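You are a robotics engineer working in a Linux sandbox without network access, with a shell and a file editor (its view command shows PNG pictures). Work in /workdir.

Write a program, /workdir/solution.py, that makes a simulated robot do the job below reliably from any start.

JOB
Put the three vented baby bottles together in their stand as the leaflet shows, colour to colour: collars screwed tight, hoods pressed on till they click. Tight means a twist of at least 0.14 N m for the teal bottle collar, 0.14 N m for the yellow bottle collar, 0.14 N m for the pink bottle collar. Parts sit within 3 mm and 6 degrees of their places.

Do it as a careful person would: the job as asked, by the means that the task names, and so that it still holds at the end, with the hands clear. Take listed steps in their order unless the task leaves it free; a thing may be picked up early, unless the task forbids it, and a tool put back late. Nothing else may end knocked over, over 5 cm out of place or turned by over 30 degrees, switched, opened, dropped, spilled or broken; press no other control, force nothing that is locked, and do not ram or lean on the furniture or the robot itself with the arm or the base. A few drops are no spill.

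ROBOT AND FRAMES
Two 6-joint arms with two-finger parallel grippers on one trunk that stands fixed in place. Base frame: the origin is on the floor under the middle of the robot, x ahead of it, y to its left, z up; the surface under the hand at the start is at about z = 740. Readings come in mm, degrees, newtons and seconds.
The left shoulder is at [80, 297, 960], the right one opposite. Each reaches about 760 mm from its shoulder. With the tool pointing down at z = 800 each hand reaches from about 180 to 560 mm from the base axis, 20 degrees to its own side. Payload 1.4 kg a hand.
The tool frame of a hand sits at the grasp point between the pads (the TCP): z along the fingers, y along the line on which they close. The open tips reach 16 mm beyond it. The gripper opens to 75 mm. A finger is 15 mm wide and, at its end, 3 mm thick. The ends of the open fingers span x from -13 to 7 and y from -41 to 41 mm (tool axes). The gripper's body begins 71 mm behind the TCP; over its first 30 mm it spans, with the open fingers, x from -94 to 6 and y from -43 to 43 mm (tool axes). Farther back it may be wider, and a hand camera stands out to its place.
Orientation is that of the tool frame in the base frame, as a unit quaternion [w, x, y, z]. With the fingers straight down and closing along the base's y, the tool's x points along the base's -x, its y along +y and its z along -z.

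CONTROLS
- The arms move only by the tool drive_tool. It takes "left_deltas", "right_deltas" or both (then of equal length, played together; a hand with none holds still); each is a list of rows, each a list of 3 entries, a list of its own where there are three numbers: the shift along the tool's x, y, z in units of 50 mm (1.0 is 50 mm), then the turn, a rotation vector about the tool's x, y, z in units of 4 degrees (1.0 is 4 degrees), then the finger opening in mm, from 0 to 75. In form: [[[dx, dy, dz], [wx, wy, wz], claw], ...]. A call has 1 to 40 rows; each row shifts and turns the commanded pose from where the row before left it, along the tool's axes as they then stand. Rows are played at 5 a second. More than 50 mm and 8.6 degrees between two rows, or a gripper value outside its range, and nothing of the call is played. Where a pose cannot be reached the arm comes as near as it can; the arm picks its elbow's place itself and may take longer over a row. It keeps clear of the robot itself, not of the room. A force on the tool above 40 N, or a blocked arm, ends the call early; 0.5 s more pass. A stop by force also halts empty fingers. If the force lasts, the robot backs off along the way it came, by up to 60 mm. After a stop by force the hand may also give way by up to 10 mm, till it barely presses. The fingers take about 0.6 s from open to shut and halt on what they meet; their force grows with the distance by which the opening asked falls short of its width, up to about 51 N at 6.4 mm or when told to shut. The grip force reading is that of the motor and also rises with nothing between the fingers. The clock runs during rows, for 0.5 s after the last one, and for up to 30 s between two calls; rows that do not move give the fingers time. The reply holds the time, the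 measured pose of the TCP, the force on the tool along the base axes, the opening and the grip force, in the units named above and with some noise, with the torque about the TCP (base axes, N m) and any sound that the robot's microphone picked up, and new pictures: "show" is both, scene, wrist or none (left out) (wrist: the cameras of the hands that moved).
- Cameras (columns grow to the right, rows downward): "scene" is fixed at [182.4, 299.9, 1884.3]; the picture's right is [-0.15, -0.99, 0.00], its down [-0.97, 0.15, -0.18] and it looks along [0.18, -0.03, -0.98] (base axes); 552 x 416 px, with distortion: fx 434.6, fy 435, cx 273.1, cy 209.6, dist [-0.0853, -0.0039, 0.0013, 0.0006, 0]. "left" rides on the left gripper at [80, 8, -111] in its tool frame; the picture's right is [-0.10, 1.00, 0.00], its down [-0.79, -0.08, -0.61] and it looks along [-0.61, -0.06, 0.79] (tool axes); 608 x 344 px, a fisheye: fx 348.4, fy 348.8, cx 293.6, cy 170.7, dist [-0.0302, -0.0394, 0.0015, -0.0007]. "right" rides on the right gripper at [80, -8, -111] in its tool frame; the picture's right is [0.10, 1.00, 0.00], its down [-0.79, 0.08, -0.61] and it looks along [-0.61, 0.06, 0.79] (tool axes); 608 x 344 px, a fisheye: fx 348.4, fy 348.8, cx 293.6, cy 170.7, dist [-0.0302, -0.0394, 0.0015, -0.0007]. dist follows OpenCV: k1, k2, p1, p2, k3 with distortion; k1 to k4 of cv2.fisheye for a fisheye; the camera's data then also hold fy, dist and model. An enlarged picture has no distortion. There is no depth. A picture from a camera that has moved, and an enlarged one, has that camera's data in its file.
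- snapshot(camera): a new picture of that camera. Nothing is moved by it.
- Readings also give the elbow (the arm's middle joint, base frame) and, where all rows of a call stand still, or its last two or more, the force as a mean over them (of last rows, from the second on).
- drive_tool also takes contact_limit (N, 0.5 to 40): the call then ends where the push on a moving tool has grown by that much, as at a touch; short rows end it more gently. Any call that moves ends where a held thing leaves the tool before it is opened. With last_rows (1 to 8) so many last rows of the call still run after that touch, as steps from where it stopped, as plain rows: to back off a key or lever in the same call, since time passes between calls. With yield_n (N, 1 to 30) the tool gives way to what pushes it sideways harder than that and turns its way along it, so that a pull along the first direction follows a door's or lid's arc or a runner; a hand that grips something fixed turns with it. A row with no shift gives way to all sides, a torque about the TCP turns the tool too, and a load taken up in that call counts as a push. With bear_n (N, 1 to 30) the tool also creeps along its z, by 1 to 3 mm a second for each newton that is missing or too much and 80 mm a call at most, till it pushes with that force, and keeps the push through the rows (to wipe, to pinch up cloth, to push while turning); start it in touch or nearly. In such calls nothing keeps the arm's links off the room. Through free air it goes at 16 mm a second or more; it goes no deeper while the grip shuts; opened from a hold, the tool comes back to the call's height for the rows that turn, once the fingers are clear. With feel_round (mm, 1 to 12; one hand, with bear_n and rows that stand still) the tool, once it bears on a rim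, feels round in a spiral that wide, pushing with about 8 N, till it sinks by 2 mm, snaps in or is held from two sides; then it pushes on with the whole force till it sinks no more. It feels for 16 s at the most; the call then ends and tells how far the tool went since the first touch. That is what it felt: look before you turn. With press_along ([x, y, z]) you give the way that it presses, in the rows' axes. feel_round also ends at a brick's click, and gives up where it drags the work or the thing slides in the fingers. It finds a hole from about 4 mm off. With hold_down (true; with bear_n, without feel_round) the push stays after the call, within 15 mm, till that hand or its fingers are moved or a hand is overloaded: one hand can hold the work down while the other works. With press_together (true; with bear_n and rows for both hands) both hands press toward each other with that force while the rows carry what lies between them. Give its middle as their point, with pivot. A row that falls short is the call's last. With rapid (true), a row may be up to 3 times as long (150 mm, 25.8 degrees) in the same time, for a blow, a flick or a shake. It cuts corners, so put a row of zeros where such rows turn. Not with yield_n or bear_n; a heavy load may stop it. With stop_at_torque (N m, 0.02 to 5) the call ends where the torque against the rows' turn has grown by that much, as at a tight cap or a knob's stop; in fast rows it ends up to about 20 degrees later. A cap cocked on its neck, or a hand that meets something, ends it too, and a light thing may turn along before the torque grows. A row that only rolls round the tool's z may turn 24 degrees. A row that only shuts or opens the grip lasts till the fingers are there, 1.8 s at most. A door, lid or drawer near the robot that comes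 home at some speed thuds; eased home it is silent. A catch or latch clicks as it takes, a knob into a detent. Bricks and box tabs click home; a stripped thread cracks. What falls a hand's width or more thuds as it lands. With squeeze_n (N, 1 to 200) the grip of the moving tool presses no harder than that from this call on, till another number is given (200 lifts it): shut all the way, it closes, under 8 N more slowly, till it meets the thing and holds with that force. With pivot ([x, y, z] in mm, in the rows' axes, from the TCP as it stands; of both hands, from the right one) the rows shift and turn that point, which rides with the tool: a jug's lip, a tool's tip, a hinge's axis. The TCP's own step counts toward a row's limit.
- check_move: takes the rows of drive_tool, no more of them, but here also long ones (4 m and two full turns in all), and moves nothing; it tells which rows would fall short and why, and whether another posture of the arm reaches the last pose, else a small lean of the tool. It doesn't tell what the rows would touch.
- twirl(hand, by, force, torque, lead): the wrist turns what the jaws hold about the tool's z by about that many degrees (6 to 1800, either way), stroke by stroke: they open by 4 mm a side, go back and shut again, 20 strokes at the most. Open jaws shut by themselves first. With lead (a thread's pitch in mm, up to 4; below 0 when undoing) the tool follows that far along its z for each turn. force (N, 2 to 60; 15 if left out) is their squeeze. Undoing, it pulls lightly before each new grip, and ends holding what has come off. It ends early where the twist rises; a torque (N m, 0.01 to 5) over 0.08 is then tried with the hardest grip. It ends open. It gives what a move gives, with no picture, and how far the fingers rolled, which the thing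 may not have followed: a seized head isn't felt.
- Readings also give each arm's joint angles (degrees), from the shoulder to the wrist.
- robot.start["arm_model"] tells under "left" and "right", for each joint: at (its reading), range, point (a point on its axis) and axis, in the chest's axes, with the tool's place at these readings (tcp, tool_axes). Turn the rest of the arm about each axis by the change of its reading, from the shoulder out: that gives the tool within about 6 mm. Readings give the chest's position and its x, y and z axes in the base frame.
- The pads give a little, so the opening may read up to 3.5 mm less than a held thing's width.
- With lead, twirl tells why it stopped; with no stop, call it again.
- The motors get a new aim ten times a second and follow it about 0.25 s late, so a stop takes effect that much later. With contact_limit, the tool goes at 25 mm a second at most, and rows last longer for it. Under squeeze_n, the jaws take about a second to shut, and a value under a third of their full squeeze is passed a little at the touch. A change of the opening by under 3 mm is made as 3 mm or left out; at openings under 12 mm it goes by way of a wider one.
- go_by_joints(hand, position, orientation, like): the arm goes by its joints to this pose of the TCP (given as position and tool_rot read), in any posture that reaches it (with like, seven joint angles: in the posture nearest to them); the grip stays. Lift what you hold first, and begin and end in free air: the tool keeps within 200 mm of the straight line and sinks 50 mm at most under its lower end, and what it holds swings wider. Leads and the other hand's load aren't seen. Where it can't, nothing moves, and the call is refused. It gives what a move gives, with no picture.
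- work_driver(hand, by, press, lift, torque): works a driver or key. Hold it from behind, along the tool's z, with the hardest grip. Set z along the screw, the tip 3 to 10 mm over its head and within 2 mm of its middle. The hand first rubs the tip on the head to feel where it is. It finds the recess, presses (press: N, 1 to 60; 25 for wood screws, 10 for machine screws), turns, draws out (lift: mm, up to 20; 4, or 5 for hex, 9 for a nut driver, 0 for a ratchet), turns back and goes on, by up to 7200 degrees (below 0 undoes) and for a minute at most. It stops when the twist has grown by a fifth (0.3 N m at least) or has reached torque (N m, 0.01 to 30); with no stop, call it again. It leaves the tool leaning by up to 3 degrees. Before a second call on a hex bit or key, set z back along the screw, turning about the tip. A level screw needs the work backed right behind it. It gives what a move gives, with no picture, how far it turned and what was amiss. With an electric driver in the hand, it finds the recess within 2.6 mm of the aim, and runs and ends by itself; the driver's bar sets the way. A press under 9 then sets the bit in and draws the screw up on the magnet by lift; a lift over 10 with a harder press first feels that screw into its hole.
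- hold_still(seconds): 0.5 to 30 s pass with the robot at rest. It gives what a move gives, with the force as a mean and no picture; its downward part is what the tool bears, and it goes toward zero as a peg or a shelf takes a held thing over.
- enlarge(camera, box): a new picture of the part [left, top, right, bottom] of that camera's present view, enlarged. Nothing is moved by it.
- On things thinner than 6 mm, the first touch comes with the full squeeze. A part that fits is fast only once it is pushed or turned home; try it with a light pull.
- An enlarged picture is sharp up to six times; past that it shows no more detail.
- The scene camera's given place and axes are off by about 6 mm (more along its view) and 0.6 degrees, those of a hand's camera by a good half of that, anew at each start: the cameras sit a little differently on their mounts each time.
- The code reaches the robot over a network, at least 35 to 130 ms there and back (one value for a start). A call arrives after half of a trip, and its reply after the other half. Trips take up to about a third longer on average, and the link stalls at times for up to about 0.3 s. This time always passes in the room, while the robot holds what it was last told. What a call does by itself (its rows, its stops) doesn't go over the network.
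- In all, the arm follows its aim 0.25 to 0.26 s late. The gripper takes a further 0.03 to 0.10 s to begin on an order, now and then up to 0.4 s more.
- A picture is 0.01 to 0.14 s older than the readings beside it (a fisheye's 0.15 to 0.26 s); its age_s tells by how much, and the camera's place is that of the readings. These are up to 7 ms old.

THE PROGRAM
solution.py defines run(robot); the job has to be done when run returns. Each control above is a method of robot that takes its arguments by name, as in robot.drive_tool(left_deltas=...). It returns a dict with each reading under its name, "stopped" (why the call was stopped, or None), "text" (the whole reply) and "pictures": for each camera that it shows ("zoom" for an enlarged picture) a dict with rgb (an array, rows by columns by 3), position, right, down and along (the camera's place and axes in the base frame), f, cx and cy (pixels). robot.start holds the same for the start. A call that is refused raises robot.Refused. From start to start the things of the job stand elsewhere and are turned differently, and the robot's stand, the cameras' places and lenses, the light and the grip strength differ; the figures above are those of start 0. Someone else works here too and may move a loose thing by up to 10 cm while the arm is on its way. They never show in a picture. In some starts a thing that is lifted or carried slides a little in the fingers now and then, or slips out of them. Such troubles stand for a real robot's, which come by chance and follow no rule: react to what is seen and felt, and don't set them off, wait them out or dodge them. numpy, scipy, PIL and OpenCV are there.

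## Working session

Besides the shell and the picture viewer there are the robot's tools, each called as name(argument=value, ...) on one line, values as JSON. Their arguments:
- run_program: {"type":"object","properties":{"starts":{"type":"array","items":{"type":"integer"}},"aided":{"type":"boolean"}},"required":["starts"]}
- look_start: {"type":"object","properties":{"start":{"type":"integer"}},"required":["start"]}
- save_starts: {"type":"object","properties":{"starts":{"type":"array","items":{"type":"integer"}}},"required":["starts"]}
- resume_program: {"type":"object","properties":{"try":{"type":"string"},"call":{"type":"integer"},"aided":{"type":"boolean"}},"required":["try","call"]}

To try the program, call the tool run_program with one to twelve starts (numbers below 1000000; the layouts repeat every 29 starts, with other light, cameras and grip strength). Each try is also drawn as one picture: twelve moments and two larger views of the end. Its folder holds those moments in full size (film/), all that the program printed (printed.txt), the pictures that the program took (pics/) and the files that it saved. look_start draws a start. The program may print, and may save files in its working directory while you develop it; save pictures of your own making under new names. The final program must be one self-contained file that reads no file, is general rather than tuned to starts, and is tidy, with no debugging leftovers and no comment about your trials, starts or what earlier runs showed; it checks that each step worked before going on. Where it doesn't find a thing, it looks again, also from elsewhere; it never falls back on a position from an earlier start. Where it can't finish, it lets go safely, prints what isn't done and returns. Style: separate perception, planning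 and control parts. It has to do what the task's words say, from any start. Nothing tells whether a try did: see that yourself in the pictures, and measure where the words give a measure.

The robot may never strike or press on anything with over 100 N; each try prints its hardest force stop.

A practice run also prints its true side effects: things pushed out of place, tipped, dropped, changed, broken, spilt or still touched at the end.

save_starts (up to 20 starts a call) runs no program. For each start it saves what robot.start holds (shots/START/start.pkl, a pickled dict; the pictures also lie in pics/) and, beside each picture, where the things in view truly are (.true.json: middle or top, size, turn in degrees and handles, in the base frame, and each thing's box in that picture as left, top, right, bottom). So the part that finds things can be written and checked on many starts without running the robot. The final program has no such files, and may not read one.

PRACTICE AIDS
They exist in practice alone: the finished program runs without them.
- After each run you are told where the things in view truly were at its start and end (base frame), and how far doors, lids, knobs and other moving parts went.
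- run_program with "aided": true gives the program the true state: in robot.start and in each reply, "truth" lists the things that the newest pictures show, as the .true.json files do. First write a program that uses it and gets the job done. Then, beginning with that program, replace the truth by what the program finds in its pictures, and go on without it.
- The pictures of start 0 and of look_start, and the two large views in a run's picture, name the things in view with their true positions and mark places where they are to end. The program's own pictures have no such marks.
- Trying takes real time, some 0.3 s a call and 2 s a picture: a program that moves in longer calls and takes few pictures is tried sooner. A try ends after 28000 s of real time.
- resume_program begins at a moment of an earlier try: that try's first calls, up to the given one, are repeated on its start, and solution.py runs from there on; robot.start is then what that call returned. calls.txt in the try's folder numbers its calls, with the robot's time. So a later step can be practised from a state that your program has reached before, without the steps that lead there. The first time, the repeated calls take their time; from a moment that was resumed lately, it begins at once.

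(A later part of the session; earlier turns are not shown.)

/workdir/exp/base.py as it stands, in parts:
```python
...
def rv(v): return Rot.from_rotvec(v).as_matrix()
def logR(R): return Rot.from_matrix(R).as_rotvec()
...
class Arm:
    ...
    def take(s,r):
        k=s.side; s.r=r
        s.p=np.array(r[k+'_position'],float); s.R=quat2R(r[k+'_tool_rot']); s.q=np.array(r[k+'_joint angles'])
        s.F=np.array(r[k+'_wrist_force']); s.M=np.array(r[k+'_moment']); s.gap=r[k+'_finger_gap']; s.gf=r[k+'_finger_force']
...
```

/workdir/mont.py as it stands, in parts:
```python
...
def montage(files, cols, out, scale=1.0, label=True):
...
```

View /workdir/tmp/m.png

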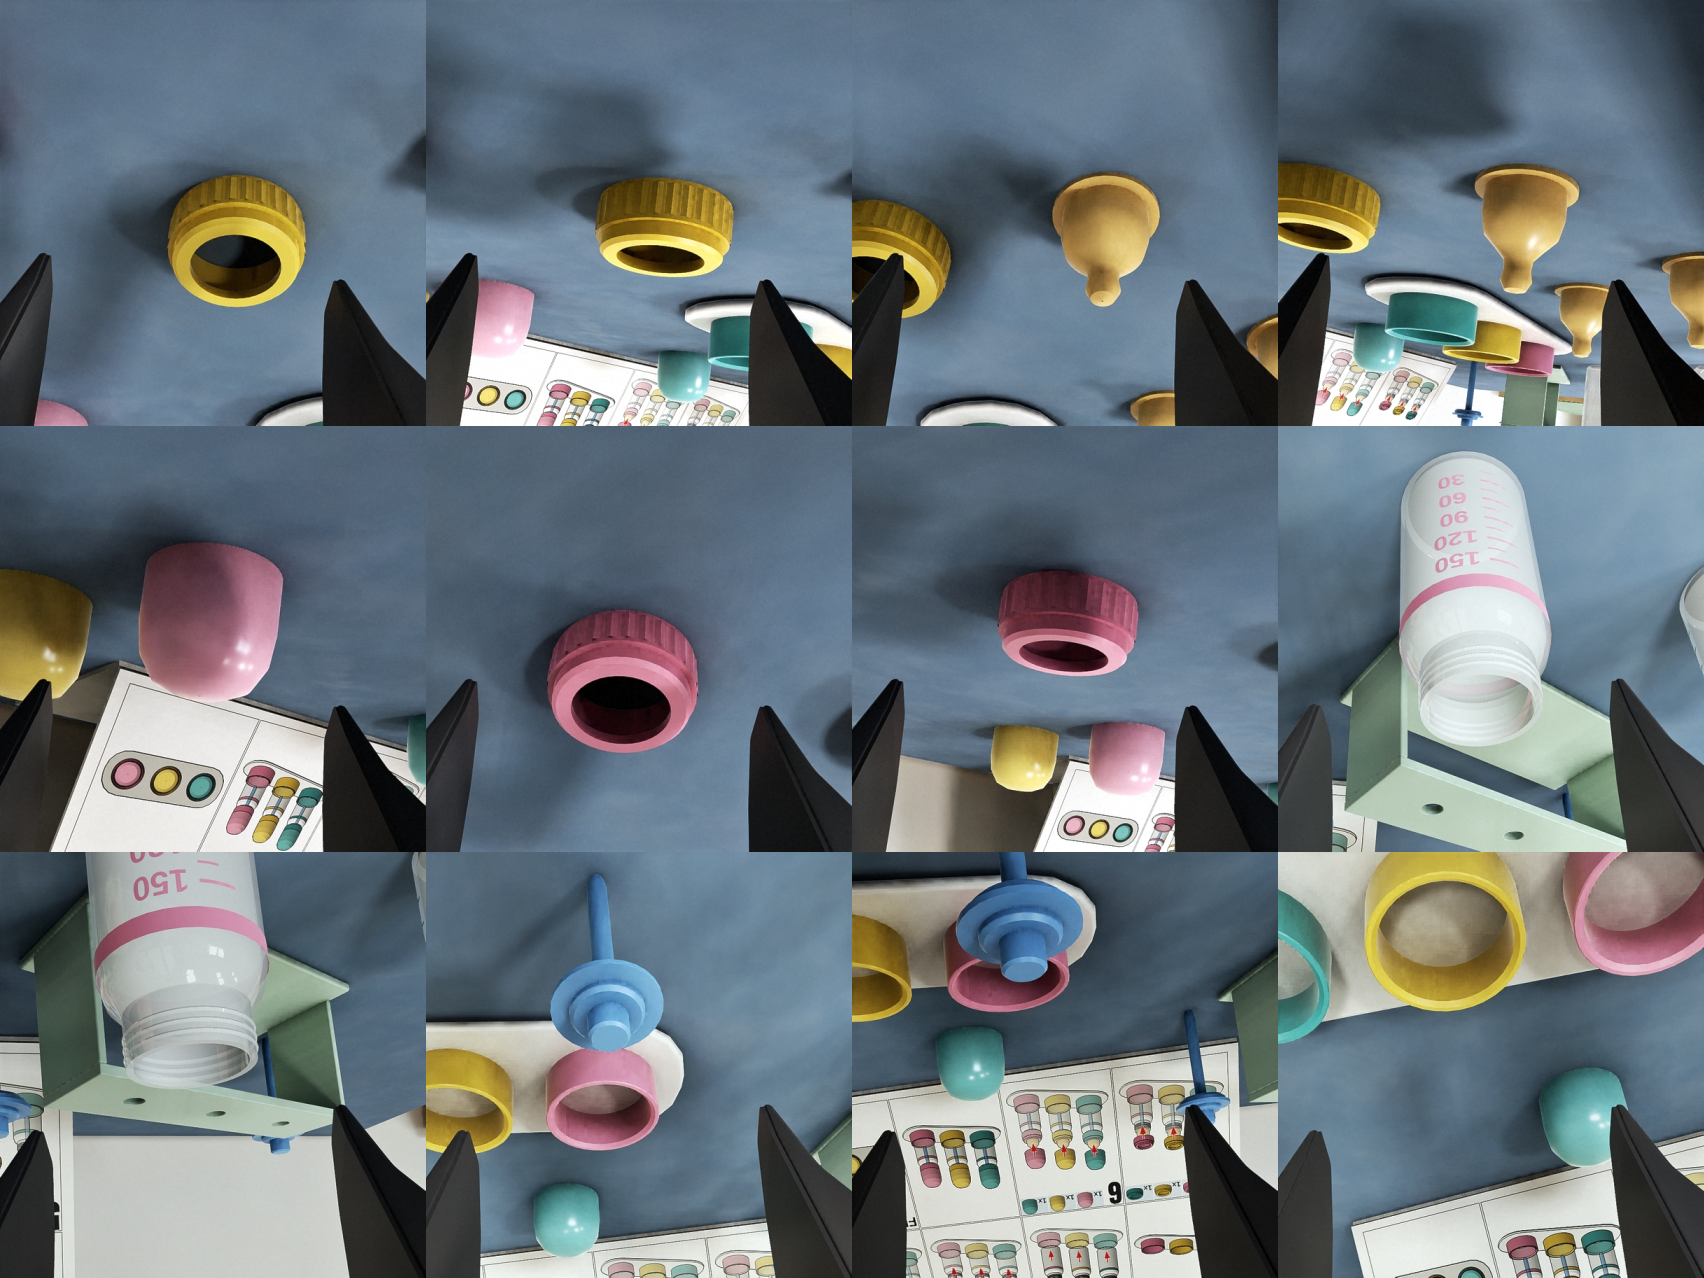

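View /workdir/tmp/m2.png

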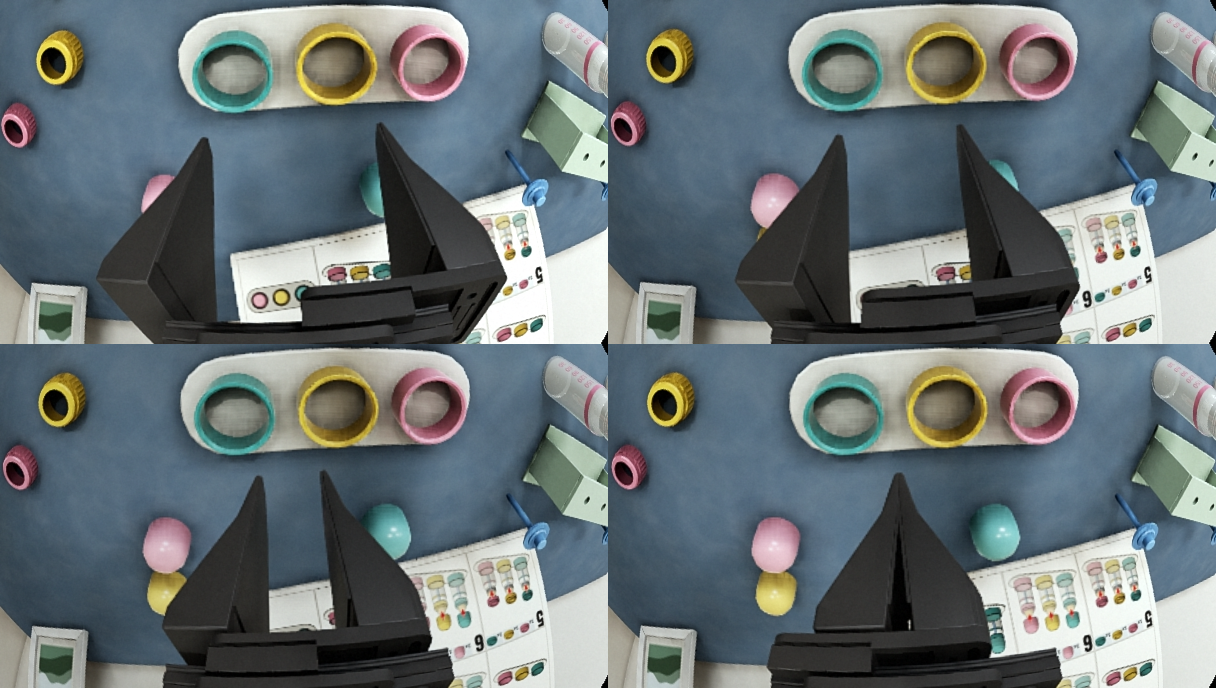

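```bash
cd /workdir && cat > exp/vis.py <<'EOF'
import numpy as np, cv2
from base import rv, logR

class Cam:
    def __init__(s,pic):
        s.rgb=pic['rgb']; s.h,s.w=s.rgb.shape[:2]
        s.f=np.array([pic['f'],pic.get('fy',pic['f'])]); s.c=np.array([pic['cx'],pic['cy']])
        s.model=pic.get('model'); s.dist=pic.get('dist')
        s.pos=np.array(pic['position'],float)
        u,_,v=np.linalg.svd(np.array([pic['right'],pic['down'],pic['along']]).T); s.R=u@v
        s.lab=cv2.cvtColor(s.rgb.astype(np.float32)/255,cv2.COLOR_RGB2Lab)
    def proj_c(s,X):
        z=np.maximum(X[...,2:],1e-3); xy=X[...,:2]/z; r2=(xy**2).sum(-1,keepdims=True); k=s.dist
        if s.model=='fisheye':
            r=np.sqrt(r2)+1e-9; t=np.minimum(np.arctan(r),1.25); t2=t*t
            xy=xy/r*t*(1+t2*(k[0]+t2*(k[1]+t2*(k[2]+t2*k[3]))))
        elif s.model=='radial':
            r2=np.minimum(r2,1.5); x,y=xy[...,:1],xy[...,1:]
            xy=xy*(1+r2*(k[0]+r2*(k[1]+r2*k[4])))+np.concatenate([2*k[2]*x*y+k[3]*(r2+2*x*x),k[2]*(r2+2*y*y)+2*k[3]*x*y],-1)
        return xy*s.f+s.c
    def proj(s,P): return s.proj_c((np.asarray(P,float)-s.pos)@s.R)
    def ray_c(s,uv):
        uv=np.asarray(uv,float); xy=(uv-s.c)/s.f
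        if s.model=='fisheye':
            td=np.linalg.norm(xy,axis=-1,keepdims=True)+1e-9; t=td.copy(); k=s.dist
            for _ in range(12): t2=t*t; t=td/(1+t2*(k[0]+t2*(k[1]+t2*(k[2]+t2*k[3]))))
            xy=xy/td*np.tan(t)
        X=np.concatenate([xy,np.ones_like(xy[...,:1])],-1)
        if s.model=='radial':
            for _ in range(12): X[...,:2]+=(uv-s.proj_c(X))/s.f
        return X/np.linalg.norm(X,axis=-1,keepdims=True)
    def inside(s,uv,m=0): return (uv[...,0]>=m)&(uv[...,1]>=m)&(uv[...,0]<=s.w-1-m)&(uv[...,1]<=s.h-1-m)
    def sample(s,uv,img=None):
        img=s.lab if img is None else img
        m=uv.reshape(-1,uv.shape[-2],2).astype(np.float32)
        return cv2.remap(img,m,None,cv2.INTER_LINEAR,borderMode=cv2.BORDER_REPLICATE).reshape(uv.shape[:-1]+img.shape[2:])

class Lathe:
    """rows: r,h,flag; flag 1 = crease that shows, 0 = only where it is an outline, -1 = never used"""
    def __init__(s,rows):
        a=np.array(rows,float); s.v=a[:,:2].copy(); s.flag=a[:,2].astype(int); s.build()
    def build(s):
        s.R=s.v[:,0].max(); s.H=s.v[:,1].max()
        s.lut=np.zeros((int(s.H*4)+12,int(s.R*4)+12),np.uint8)
        cv2.fillPoly(s.lut,[np.round((s.v*4+[0,4])*16).astype(np.int32)],1,shift=4)
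        s.lut=cv2.erode(s.lut,np.ones((3,3),np.uint8),borderType=cv2.BORDER_REPLICATE)
    def contains(s,P):
        r=(np.hypot(P[...,0],P[...,1])*4+.5).astype(int); h=(P[...,2]*4+4.5).astype(int)
        return s.lut[np.clip(h,0,s.lut.shape[0]-1),np.minimum(r,s.lut.shape[1]-1)]>0
    def edges(s,eye,step):
        """vertex a, vertex b, share of b, angle, is-circle"""
        D=np.hypot(eye[0],eye[1]); az=np.arctan2(eye[1],eye[0]); v=s.v; n=len(v)
        d=np.roll(v,-1,0)-v; ln=np.linalg.norm(d,axis=1)+1e-9; N=np.stack([d[:,1],-d[:,0]],1)/ln[:,None]
        out=[]
        for i in range(n):
            if s.flag[i]<0 or v[i,0]<.5: continue
            m=max(8,int(2*np.pi*v[i,0]/step)); ph=(np.arange(m)+.5)*2*np.pi/m
            f=[N[k,0]*(D*np.cos(ph)-v[i,0])+N[k,1]*(eye[2]-v[i,1])>0 for k in (i-1,i)]
            sil=f[0]^f[1]; keep=sil|(f[0]&f[1]&(s.flag[i]>0))
            out+= [(i,i,0,az+p,1,q) for p,q in zip(ph[keep],sil[keep])]
        for i in range(n):
            j=(i+1)%n
            if s.flag[i]<0 or s.flag[j]<0 or N[i,0]<.05: continue
            c=(N[i,0]*v[i,0]-N[i,1]*(eye[2]-v[i,1]))/(N[i,0]*D+1e-9)
            if abs(c)>=1: continue
            m=int(ln[i]/step+.7)
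            out+=[(i,j,(k+.5)/m,az+sg*np.arccos(c),0,1) for k in range(m) for sg in (-1,1)]
        E=np.array(out,float).reshape(-1,6); a,b=E[:,0].astype(int),E[:,1].astype(int); t=E[:,2:3]
        rh=v[a]*(1-t)+v[b]*t; er=np.stack([np.cos(E[:,3]),np.sin(E[:,3]),0*E[:,3]],1); ez=np.array([0,0,1.])
        P=rh[:,:1]*er+rh[:,1:]*ez
        T=np.where(E[:,4:5]>0,np.cross(ez,er),(d[a,:1]*er+d[a,1:]*ez)/ln[a,None])
        nn=np.where(E[:,4:5]>0,N[a]+N[a-1],N[a]); nn/=np.linalg.norm(nn,axis=1,keepdims=True)+1e-9
        return dict(P=P,T=T,N=nn[:,:1]*er+nn[:,1:]*ez,a=a,b=b,t=t[:,0],er=er,sil=E[:,5]>0)

def frame(axis):
    z=np.asarray(axis,float)/np.linalg.norm(axis); x=np.cross([0,1,0] if abs(z[1])<.9 else [1,0,0],z); x/=np.linalg.norm(x)
    return np.stack([x,np.cross(z,x),z],1)
def blocked(P,eye,bodies):
    d=eye-P; L=np.linalg.norm(d,axis=1); d=d/L[:,None]; hit=np.zeros(len(P),bool)
    for sh,p,F in bodies:
        c=p+F[:,2]*sh.H/2; rad=np.hypot(sh.R,sh.H/2); t0=((c-P)*d).sum(1); m2=rad**2-((c-P)**2).sum(1)+t0**2
        k=np.nonzero((m2>0)&(t0+np.sqrt(np.maximum(m2,0))>0)&~hit)[0]
        if not len(k): continue
        t=t0[k,None]+np.arange(-rad,rad,1.0)
        X=((P[k]-p)@F)[:,None]+t[...,None]*(d[k]@F)[:,None]
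        hit[k]=(sh.contains(X)&(t>.5)).any(1)
    return hit
def visible(cam,body,bodies,step):
    sh,p,F=body; E=sh.edges((cam.pos-p)@F,step)
    W=p+E['P']@F.T; uv=cam.proj(W); Nw=E['N']@F.T
    ok=cam.inside(uv,3)&(((W-cam.pos)@cam.R)[:,2]>20)
    ok[ok]=~blocked(W[ok]+.3*Nw[ok],cam.pos,bodies)
    E={k:x[ok] for k,x in E.items()}; E['W']=W[ok]; E['uv']=uv[ok]
    t=cam.proj(E['W']+.1*E['T']@F.T)-E['uv']; t/=np.linalg.norm(t,axis=1,keepdims=True)+1e-12
    n=np.stack([t[:,1],-t[:,0]],1); n*=np.where(((cam.proj(E['W']+.1*Nw[ok])-E['uv'])*n).sum(1)<0,-1,1)[:,None]
    E['n']=n; E['tt']=t
    return E
def find_edges(cam,E,rng,mask=None):
    ts=np.arange(-rng-1.5,rng+1.51,.5)
    uv=E['uv'][:,None]+ts[None,:,None]*E['n'][:,None]
    c=sum(cam.sample(uv+k*E['tt'][:,None]) for k in (-1,0,1))/3
    g=np.linalg.norm(c[:,4:]-c[:,:-4],axis=2); tm=ts[2:-2]
    pk=(g[:,1:-1]>=g[:,:-2])&(g[:,1:-1]>g[:,2:])
    sc=np.where(pk,np.sqrt(g[:,1:-1])*np.exp(-.5*(tm[1:-1]/rng)**2),0); i=sc.argmax(1)+1; k=np.arange(len(i))
    a,b,d=g[k,i-1],g[k,i],g[k,i+1]; off=tm[i]+.25*(a-d)/np.minimum(a-2*b+d,-1e-6)
    w=np.clip((b-2.5)/10,0,1)*(sc.max(1)>0)
    if mask is not None: w=w*(cam.sample(E['uv'][None],mask)[0]<.1)
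    return np.clip(off,-rng,rng),w
def proj_jac(cam,W,n):
    u=cam.proj(W); return np.stack([((cam.proj(W+.01*e)-u)*n).sum(1)/.01 for e in np.eye(3)],1)
SH=dict(
 collar=Lathe([(21,0,-1),(24.8,0,1),(24.8,13.5,1),(23.3,14,1),(23.3,18.5,1),(21.5,20,1),(16,20,1),(16,18,-1),(21,18,-1)]),
 teat=Lathe([(0,0,-1),(19,0,1),(19,2.3,1),(15,2.3,1),(15,12,0),(13.3,20,0),(9,26,0),(4.6,30,0),(5.2,35,0),(4.5,38,0),(2.5,40,0),(0,40,-1)]),
 hood=Lathe([(0,0,-1),(25.5,0,1),(25.3,10,0),(25,22,0),(23.5,32,0),(19,40,0),(11,44,0),(0,45,-1)]),
 bottle=Lathe([(0,0,-1),(23,0,0),(26,3,0),(26,40,0),(26,72,1),(26,77,1),(26,80,0),(23.5,87,0),(19,92,0),(19.8,96,0),(19.8,105,0),(19,108,1),(16.8,108,1),(16.8,92,-1),(24,80,-1),(24,3,-1),(0,3,-1)]),
 vent=Lathe([(0,0,-1),(3.5,0,0),(3.5,66,0),(19,69.5,1),(19,71,1),(13,71,1),(13,74.5,0),(12,75.5,1),(7,75.5,1),(7,86,0),(6,87,1),(0,87,-1)]),
 well=Lathe([(0,0,-1),(31,0,-1),(31,5,1),(31,32,1),(28,32,1),(27,30.5,0),(27,5,1),(0,5,-1)]))
def bodies_from_truth(tr):
    out=[]
    for t in tr:
        c=np.array(t['centre']); z=t['foot_top_z'][0]; n=t['name']
        if n=='bottle stand':
            u=np.array([np.cos(np.radians(t['yaw'])),np.sin(np.radians(t['yaw'])),0])
            for k,col in zip((-1,0,1),('teal','yellow','pink')): out.append(['well',col,np.array([c[0],c[1],z])+k*80*u])
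        else:
            kind='collar' if 'collar' in n else 'hood' if 'hood' in n else 'bottle' if 'bottle' in n else 'vent' if 'vent' in n else 'teat'
            out.append([kind,n.split()[0],np.array([c[0],c[1],z])])
    return out
def draw(cam,Es,scale=1):
    im=cv2.resize(cam.rgb[...,::-1],None,fx=scale,fy=scale,interpolation=cv2.INTER_CUBIC).copy()
    for E in Es:
        for u in E['uv']: cv2.circle(im,tuple(np.round(((u+.5)*scale-.5)*16).astype(int)),12,(0,0,255),-1,cv2.LINE_AA,4)
    return im
EOF
cat > tmp/pose0.py <<'EOF'
import sys; sys.path.insert(0,'exp'); sys.path.insert(0,'.')
from base import *; from vis import *; from mont import montage
import json
np.set_printoptions(precision=2,suppress=True,linewidth=170)
D=[d for d in pickle.load(open('runs/005_start0/cal0.pkl','rb')) if 'cp' in d]
OB=bodies_from_truth(json.load(open('shots/0/pics/000_scene.true.json'))['things'])
B=[(SH[k],p,np.eye(3)) for k,c,p in OB]
fm={}
for side in ('left','right'):
    st=np.array([Cam(d['pic']).lab[...,0] for d in D if d['side']==side])
    m=(np.percentile(st,85,axis=0)<26).astype(np.uint8); fm[side]=cv2.dilate(m,np.ones((7,7),np.uint8)).astype(np.float32)
def coarse(cam,Es,mask):
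    L=cv2.GaussianBlur(cam.lab,(0,0),1.5); gx=cv2.Sobel(L,cv2.CV_32F,1,0)/8; gy=cv2.Sobel(L,cv2.CV_32F,0,1)/8
    W=np.concatenate([E['W'][E['sil']] for E in Es]); n=np.concatenate([E['n'][E['sil']] for E in Es])
    k=np.random.default_rng(0).permutation(len(W))[:250]; W=W[k]; n=n[k]
    a=np.radians(np.arange(-8,8.1,.4)); g=np.stack(np.meshgrid(a,a,np.radians(np.arange(-6,6.1,1.5))),-1).reshape(-1,3)
    Rs=cam.R@Rot.from_rotvec(g).as_matrix(); uv=cam.proj_c((W-cam.pos)@Rs)
    s=np.linalg.norm(cam.sample(uv,gx)*n[:,:1]+cam.sample(uv,gy)*n[:,1:],axis=2)
    s=np.minimum(s,4)*(cam.sample(uv,mask)<.1)*cam.inside(uv)
    cam.R=Rs[s.sum(1).argmax()]
def refine(cam,mask,rngs):
    for rng in rngs:
        Js=[];rs=[];ws=[];Es=[]
        for b in B:
            dist=np.linalg.norm(b[1]-cam.pos)
            if not cam.inside(cam.proj(b[1]),-80) or dist>600: continue
            E=visible(cam,b,B,dist/cam.f[0]*5)
            if not len(E['uv']): continue
            off,w=find_edges(cam,E,rng,mask); J=proj_jac(cam,E['W'],E['n'])
            Js.append(np.hstack([-J,-np.cross(E['W']-cam.pos,J)])); rs.append(off); ws.append(w*np.where(E['sil'],1,.3)); Es.append(E)
        J=np.vstack(Js); r=np.concatenate(rs); w=np.concatenate(ws); x=np.zeros(6)
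        for _ in range(5):
            ww=w/(1+((r-J@x)/(rng/3))**2); x=np.linalg.solve(J.T@(J*ww[:,None])+np.diag([.1]*3+[1e3]*3),J.T@(ww*r))
        cam.pos=cam.pos+x[:3]; cam.R=rv(x[3:])@cam.R
    return Es,np.median(np.abs(r[w>.5])),(w>.5).sum()
ims=[]
for i,d in enumerate(D):
    cam=Cam(d['pic']); p0,R0_=cam.pos.copy(),cam.R.copy(); m=fm[d['side']]
    Es=[visible(cam,b,B,6) for b in B]
    coarse(cam,Es,m); Es,res,n=refine(cam,m,(10,8,8,6,5,4,3,3,2,2))
    d['cam']=(cam.pos,cam.R); d['res']=res
    print(i,d['side'][0],'res %.2f'%res,n,'dp',cam.pos-p0,'drot tool',np.degrees(d['R'].T@logR(cam.R@R0_.T)))
    ims.append(draw(cam,Es))
pickle.dump((D,fm),open('tmp/cal0p.pkl','wb'))
montage(ims[0:48:8],2,'tmp/m.png')
EOF
time python3 tmp/pose0.py
```

```text
0 r res 0.34 326 dp [ 12.09 -10.01   7.87] drot tool [ 3.77  3.29 -2.11]
1 r res 0.33 283 dp [  6.79 -11.02   2.82] drot tool [ 4.57  1.42 -3.18]
2 r res 0.34 316 dp [ 4.11 -7.32  7.7 ] drot tool [ 3.88  3.08 -2.61]
3 r res 0.27 195 dp [ 0.53 -2.15  8.56] drot tool [ 3.53  2.98 -2.45]
4 r res 0.31 297 dp [ 8.12 -7.32 11.11] drot tool [-0.81  4.76 -1.42]
5 r res 0.31 322 dp [12.15 -7.04 10.57] drot tool [-1.08  4.7  -1.84]
6 r res 0.31 323 dp [ 1.71 -4.75  7.8 ] drot tool [ 1.14  4.3  -2.14]
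7 r res 0.10 42 dp [-3.66  0.45  4.53] drot tool [ 3.62  1.79 -3.82]
8 r res 0.27 240 dp [ 14.27 -12.46   8.65] drot tool [ 0.3   5.37 -1.58]
9 r res 0.33 395 dp [ 10.1  -12.18   7.99] drot tool [-0.1   5.01 -1.61]
10 r res 0.34 413 dp [ 7.79 -9.88  5.88] drot tool [ 4.18  2.38 -2.28]
11 r res 0.26 242 dp [ 12.42 -16.64   4.81] drot tool [ 2.68  4.17 -2.42]
12 r res 0.31 264 dp [ 2.4  -4.14  8.95] drot tool [-0.1   4.34 -1.6 ]
13 r res 0.35 232 dp [ 7.37 -8.33 10.18] drot tool [-0.94  4.51 -1.18]
14 r res 0.32 236 dp [  6.81 -13.15   4.66] drot tool [ 1.31  4.33 -1.94]
15 r res 0.22 209 dp [ 12.77 -14.44   6.22] drot tool [-0.74  4.96 -0.84]
16 r res 0.34 291 dp [ 5.32 -6.73  9.1 ] drot tool [-0.36  4.67 -1.64]
17 r res 0.38 241 dp [13.17 -9.94  9.59] drot tool [ 3.45  3.46 -2.23]
18 r res 0.29 171 dp [ 1.11 -2.41  9.38] drot tool [ 3.35  3.05 -2.65]
19 r res 0.31 289 dp [ 2.24 -4.87  8.03] drot tool [ 0.76  4.42 -1.86]
20 r res 0.31 354 dp [  7.3  -12.14   7.15] drot tool [ 0.19  4.76 -1.35]
21 r res 0.32 304 dp [ 6.86 -7.21  7.31] drot tool [ 3.7   2.71 -2.2 ]
22 r res 0.32 251 dp [ 5.35 -2.93 12.38] drot tool [ 1.24  4.43 -2.05]
23 r res 0.32 245 dp [ 6.39 -7.49  9.82] drot tool [ 2.49  3.99 -2.25]
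24 r res 0.41 512 dp [  5.65 -12.11   7.75] drot tool [ 2.58  4.05 -2.03]
25 r res 0.37 470 dp [  4.22 -15.36  -2.03] drot tool [ 2.08  4.14 -2.29]
26 r res 0.34 434 dp [  9.39 -15.     6.76] drot tool [ 2.57  4.16 -2.2 ]
27 r res 0.37 464 dp [  7.51 -17.56  -1.81] drot tool [ 2.    4.27 -2.47]
28 r res 0.30 367 dp [ -0.95 -11.13  -1.39] drot tool [ 1.75  4.23 -2.39]
29 r res 0.38 479 dp [ 2.04 -7.62  6.87] drot tool [ 1.93  4.11 -2.26]
30 r res 0.31 477 dp [-0.3  -9.89 -1.78] drot tool [ 1.74  4.05 -2.2 ]
31 l res 0.32 261 dp [-6.36 -1.23  2.13] drot tool [-1.74 -0.67  1.14]
32 l res 0.26 286 dp [-2.75 -1.01  1.98] drot tool [-2.89 -0.76  1.55]
33 l res 0.29 257 dp [-7.34 -4.23  0.51] drot tool [-1.09 -1.88  1.45]
34 l res 0.30 146 dp [-7.44 -3.74 -0.83] drot tool [-1.7  -1.52  1.34]
35 l res 0.34 548 dp [-6.04 -0.19  1.46] drot tool [-2.3  -1.65  1.38]
36 l res 0.24 216 dp [-3.55  0.81  4.42] drot tool [-2.63  0.14  1.51]
37 l res 0.30 270 dp [-5.99 -1.53 -0.68] drot tool [-1.53 -2.22  1.48]
38 l res 0.30 235 dp [-7.18 -2.91  1.81] drot tool [-1.64 -0.88  1.14]
39 l res 0.24 465 dp [-6.88 -3.3   0.01] drot tool [-0.67 -2.37  1.17]
40 l res 0.25 160 dp [-5.82 -3.13  3.34] drot tool [-2.6  -0.86  1.63]
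41 l res 0.28 162 dp [-2.09 -1.56  2.18] drot tool [-2.86 -0.16  1.81]
42 l res 0.27 226 dp [-7.77 -2.68  1.  ] drot tool [-1.19 -1.22  1.7 ]
43 l res 0.32 373 dp [-4.69  0.31  3.46] drot tool [-2.77 -0.46  1.39]
44 l res 0.22 271 dp [-6.71 -2.21  0.51] drot tool [-1.15 -2.12  1.23]
45 l res 0.33 327 dp [-8.5  -1.17  1.05] drot tool [-1.45 -1.15  1.23]
46 l res 0.28 233 dp [-4.57 -1.17 -0.07] drot tool [-2.69 -1.66  1.54]
47 l res 0.30 407 dp [-6.35  1.45  3.01] drot tool [-1.83 -0.4   1.63]
48 l res 0.31 212 dp [-2.68 -1.7   3.27] drot tool [-2.58 -0.43  1.59]
49 l res 0.27 364 dp [-6.7  -3.96  0.35] drot tool [-0.7  -2.06  1.62]
50 l res 0.22 177 dp [-5.63 -0.63  5.04] drot tool [-2.06  0.3   1.69]
51 l res 0.29 331 dp [-6.1  -3.29  1.64] drot tool [-1.39 -0.79  1.5 ]
52 l res 0.37 293 dp [-6.67 -4.4   1.15] drot tool [-1.3  -0.62  1.07]
53 l res 0.38 607 dp [-6.92 -0.25  1.05] drot tool [-1.81 -1.52  1.41]
54 l res 0.32 458 dp [-7.6  -0.75  0.33] drot tool [-1.61 -1.31  1.44]
55 l res 0.34 361 dp [-6.37 -0.95  1.83] drot tool [-2.23 -1.45  1.47]
56 l res 0.31 248 dp [-6.79 -1.63  0.51] drot tool [-2.13 -1.24  1.29]
real	0m41.304s
user	0m35.511s
sys	0m6.975s
```

View /workdir/tmp/m.png

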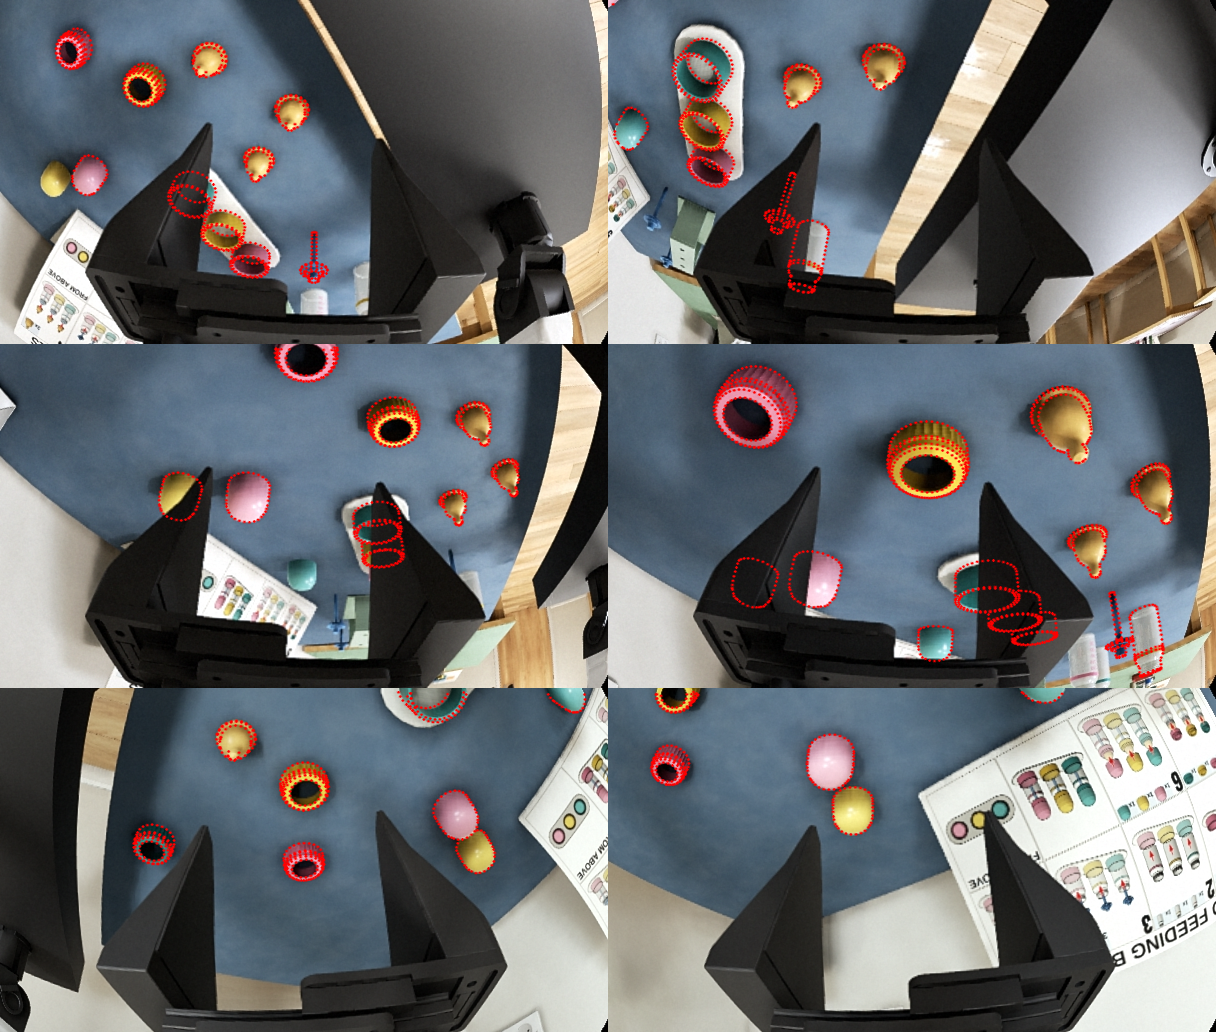

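```bash
cd /workdir && cat > tmp/ba.py <<'EOF'
import sys; sys.path.insert(0,'exp'); sys.path.insert(0,'.')
from base import *; from vis import *; from mont import montage
import json, scipy.sparse as sp
np.set_printoptions(precision=2,suppress=True,linewidth=170)
D,fm=pickle.load(open('tmp/cal0p.pkl','rb'))
OB=bodies_from_truth(json.load(open('shots/0/pics/000_scene.true.json'))['things'])
P0=[p.copy() for k,c,p in OB]
views=[]
for i,d in enumerate(D):
    c=Cam(d['pic']); views.append((i,c,fm[d['side']],False))
    if 'zoom' in d:
        z=Cam(d['zoom']); yy,xx=np.mgrid[:z.h,:z.w]; uv=c.proj_c(z.ray_c(np.stack([xx,yy],-1)))
        views.append((i,z,c.sample(uv,fm[d['side']]),True))
kinds=list(SH); V0={k:SH[k].v.copy() for k in kinds}
nc=len(D)*6; no=len(OB)*2; pv={}; n=nc+no
for k in kinds: pv[k]=n; n+=2*len(SH[k].v)
zo=n; n+=2
zoff=np.zeros(2)
for it,rng in enumerate((3,3,2,2,1.5,1.5)):
    B=[(SH[k],p,np.eye(3)) for k,c,p in OB]; Js=[];rs=[];ws=[];sg=[]; ims=[]
    for i,cam,mask,zoom in views:
        cam.pos,cam.R=D[i]['cam']; Es=[]
        if zoom: cam.c=np.array([D[i]['zoom']['cx'],D[i]['zoom']['cy']])+zoff
        for j,b in enumerate(B):
            dist=np.linalg.norm(b[1]-cam.pos)
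            if not cam.inside(cam.proj(b[1]),-200) or dist>(300 if zoom else 550): continue
            E=visible(cam,b,B,dist/cam.f[0]*5); m=len(E['uv'])
            if not m: continue
            Es.append(E)
            off,w=find_edges(cam,E,rng*(2.2 if zoom else 1),mask); J=proj_jac(cam,E['W'],E['n']); jr=(J*E['er']).sum(1); t=E['t']; o=pv[OB[j][0]]
            vals=np.column_stack([-J,-np.cross(E['W']-cam.pos,J),J[:,:2],jr*(1-t),J[:,2]*(1-t),jr*t,J[:,2]*t,E['n']*zoom])
            cols=np.column_stack([np.tile(np.r_[i*6+np.arange(6),nc+2*j,nc+2*j+1],(m,1)),o+2*E['a'],o+2*E['a']+1,o+2*E['b'],o+2*E['b']+1,np.tile([zo,zo+1],(m,1))])
            Js.append(sp.csr_matrix((vals.ravel(),(np.repeat(np.arange(m),14),cols.ravel())),shape=(m,n))); rs.append(off)
            ws.append(w*(np.where(E['sil'],1,.6)*2 if zoom else np.where(E['sil'],1,.1))); sg.append(np.full(m,1. if zoom else .5))
        if zoom: ims.append(draw(cam,Es))
    J=sp.vstack(Js).tocsr(); r=np.concatenate(rs); w=np.concatenate(ws); sg=np.concatenate(sg); x=np.zeros(n)
    pr=np.zeros(n); pm=np.zeros(n); pr[:nc]=np.tile([.01]*3+[1e2]*3,len(D))
    for j in range(len(OB)): pr[nc+2*j:nc+2*j+2]=100 if OB[j][0]!='well' else .1; pm[nc+2*j:nc+2*j+2]=(P0[j]-OB[j][2])[:2]
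    for k in kinds:
        v=SH[k].v; q=np.full(v.shape,10.); q[v[:,1]<.01,1]=1e7; q[v[:,0]<.01,0]=1e7; pr[pv[k]:pv[k]+v.size]=q.ravel(); pm[pv[k]:pv[k]+v.size]=(V0[k]-v).ravel()
    pr[zo:]=1
    for _ in range(4):
        ww=w/(1+((r-J@x)/sg)**2); x=np.linalg.solve((J.T@sp.diags(ww)@J).toarray()+np.diag(pr),J.T@(ww*r)+pr*pm)
    for i,d in enumerate(D): d['cam']=(d['cam'][0]+x[6*i:6*i+3],rv(x[6*i+3:6*i+6])@d['cam'][1])
    for j in range(len(OB)): OB[j][2][:2]+=x[nc+2*j:nc+2*j+2]
    for k in kinds: SH[k].v+=x[pv[k]:pv[k]+SH[k].v.size].reshape(-1,2); SH[k].v[np.abs(SH[k].v)<.005]=0; SH[k].build()
    zoff+=x[zo:]
    print(it,np.median(np.abs(r[w>.5])),zoff)
for k in kinds: print(k,[(round(float(a),1),round(float(b),1),int(f)) for (a,b),f in zip(SH[k].v,SH[k].flag)])
print([(OB[j][0],(OB[j][2]-P0[j])[:2].round(1).tolist()) for j in range(len(OB))])
print(np.linalg.norm(OB[0][2]-OB[1][2]),np.linalg.norm(OB[2][2]-OB[1][2]))
pickle.dump((D,fm),open('tmp/cal0q.pkl','wb'))
montage([ims[1][200:500,150:530],ims[3][150:450,150:530],ims[4][130:430,100:480],ims[7][:500,100:480],ims[9][:450,100:480],ims[11][:300,50:430]],3,'tmp/m.png',1.4)
EOF
time python3 tmp/ba.py
```

```text
0 0.42923906445503235 [1.25 1.22]
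1 0.2269063964486122 [1.37 1.35]
2 0.22656603902578354 [1.41 1.46]
3 0.20032334327697754 [1.41 1.43]
4 0.1914685245603316 [1.42 1.43]
5 0.20516330003738403 [1.44 1.5 ]
collar [(21.0, 0.0, -1), (24.6, 0.0, 1), (24.5, 13.8, 1), (24.4, 13.8, 1), (22.5, 18.8, 1), (22.5, 18.8, 1), (16.0, 20.3, 1), (16.0, 18.0, -1), (21.0, 18.0, -1)]
teat [(0.0, 0.0, -1), (19.1, 0.0, 1), (19.2, 2.0, 1), (15.2, 1.8, 1), (15.5, 12.0, 0), (13.7, 19.1, 0), (8.0, 25.2, 0), (5.0, 29.9, 0), (5.7, 35.7, 0), (4.6, 38.4, 0), (3.5, 39.7, 0), (0.0, 40.0, -1)]
hood [(0.0, 0.0, -1), (25.2, 0.0, 1), (25.2, 10.0, 0), (25.1, 21.7, 0), (23.5, 32.0, 0), (18.5, 40.3, 0), (11.1, 44.4, 0), (0.0, 45.0, -1)]
bottle [(0.0, 0.0, -1), (23.1, 0.0, 0), (26.0, 2.8, 0), (26.0, 40.0, 0), (26.1, 73.9, 1), (26.3, 74.1, 1), (26.2, 79.9, 0), (23.8, 87.1, 0), (19.4, 92.1, 0), (19.8, 96.2, 0), (20.0, 104.9, 0), (19.5, 108.0, 1), (17.1, 108.0, 1), (16.8, 92.0, -1), (24.0, 80.0, -1), (24.0, 3.0, -1), (0.0, 3.0, -1)]
vent [(0.0, 0.0, -1), (3.8, 0.0, 0), (4.1, 65.9, 0), (17.4, 69.3, 1), (19.7, 72.7, 1), (12.1, 72.2, 1), (12.9, 74.4, 0), (12.8, 75.7, 1), (7.0, 74.4, 1), (7.0, 85.8, 0), (6.0, 86.8, 1), (0.0, 87.0, -1)]
well [(0.0, 0.0, -1), (31.0, 0.0, -1), (30.8, 7.4, 1), (30.9, 31.3, 1), (26.6, 29.7, 1), (26.6, 29.7, 0), (27.2, 6.9, 1), (0.0, 5.0, -1)]
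[('well', [0.8, 0.1]), ('well', [0.3, 0.0]), ('well', [-0.1, -0.0]), ('bottle', [-0.1, -0.0]), ('vent', [0.0, -0.0]), ('teat', [-0.4, 0.0]), ('bottle', [-0.1, -0.1]), ('vent', [-0.1, 0.1]), ('teat', [0.3, 0.0]), ('bottle', [0.0, 0.1]), ('vent', [0.2, -0.0]), ('teat', [0.2, 0.0]), ('collar', [-0.0, 0.0]), ('hood', [-0.1, 0.1]), ('collar', [-0.0, -0.2]), ('hood', [-0.1, -0.1]), ('collar', [0.1, -0.0]), ('hood', [0.0, 0.1])]
79.87623004111062 79.89230525176295
real	0m9.315s
user	0m8.904s
sys	0m0.467s
```

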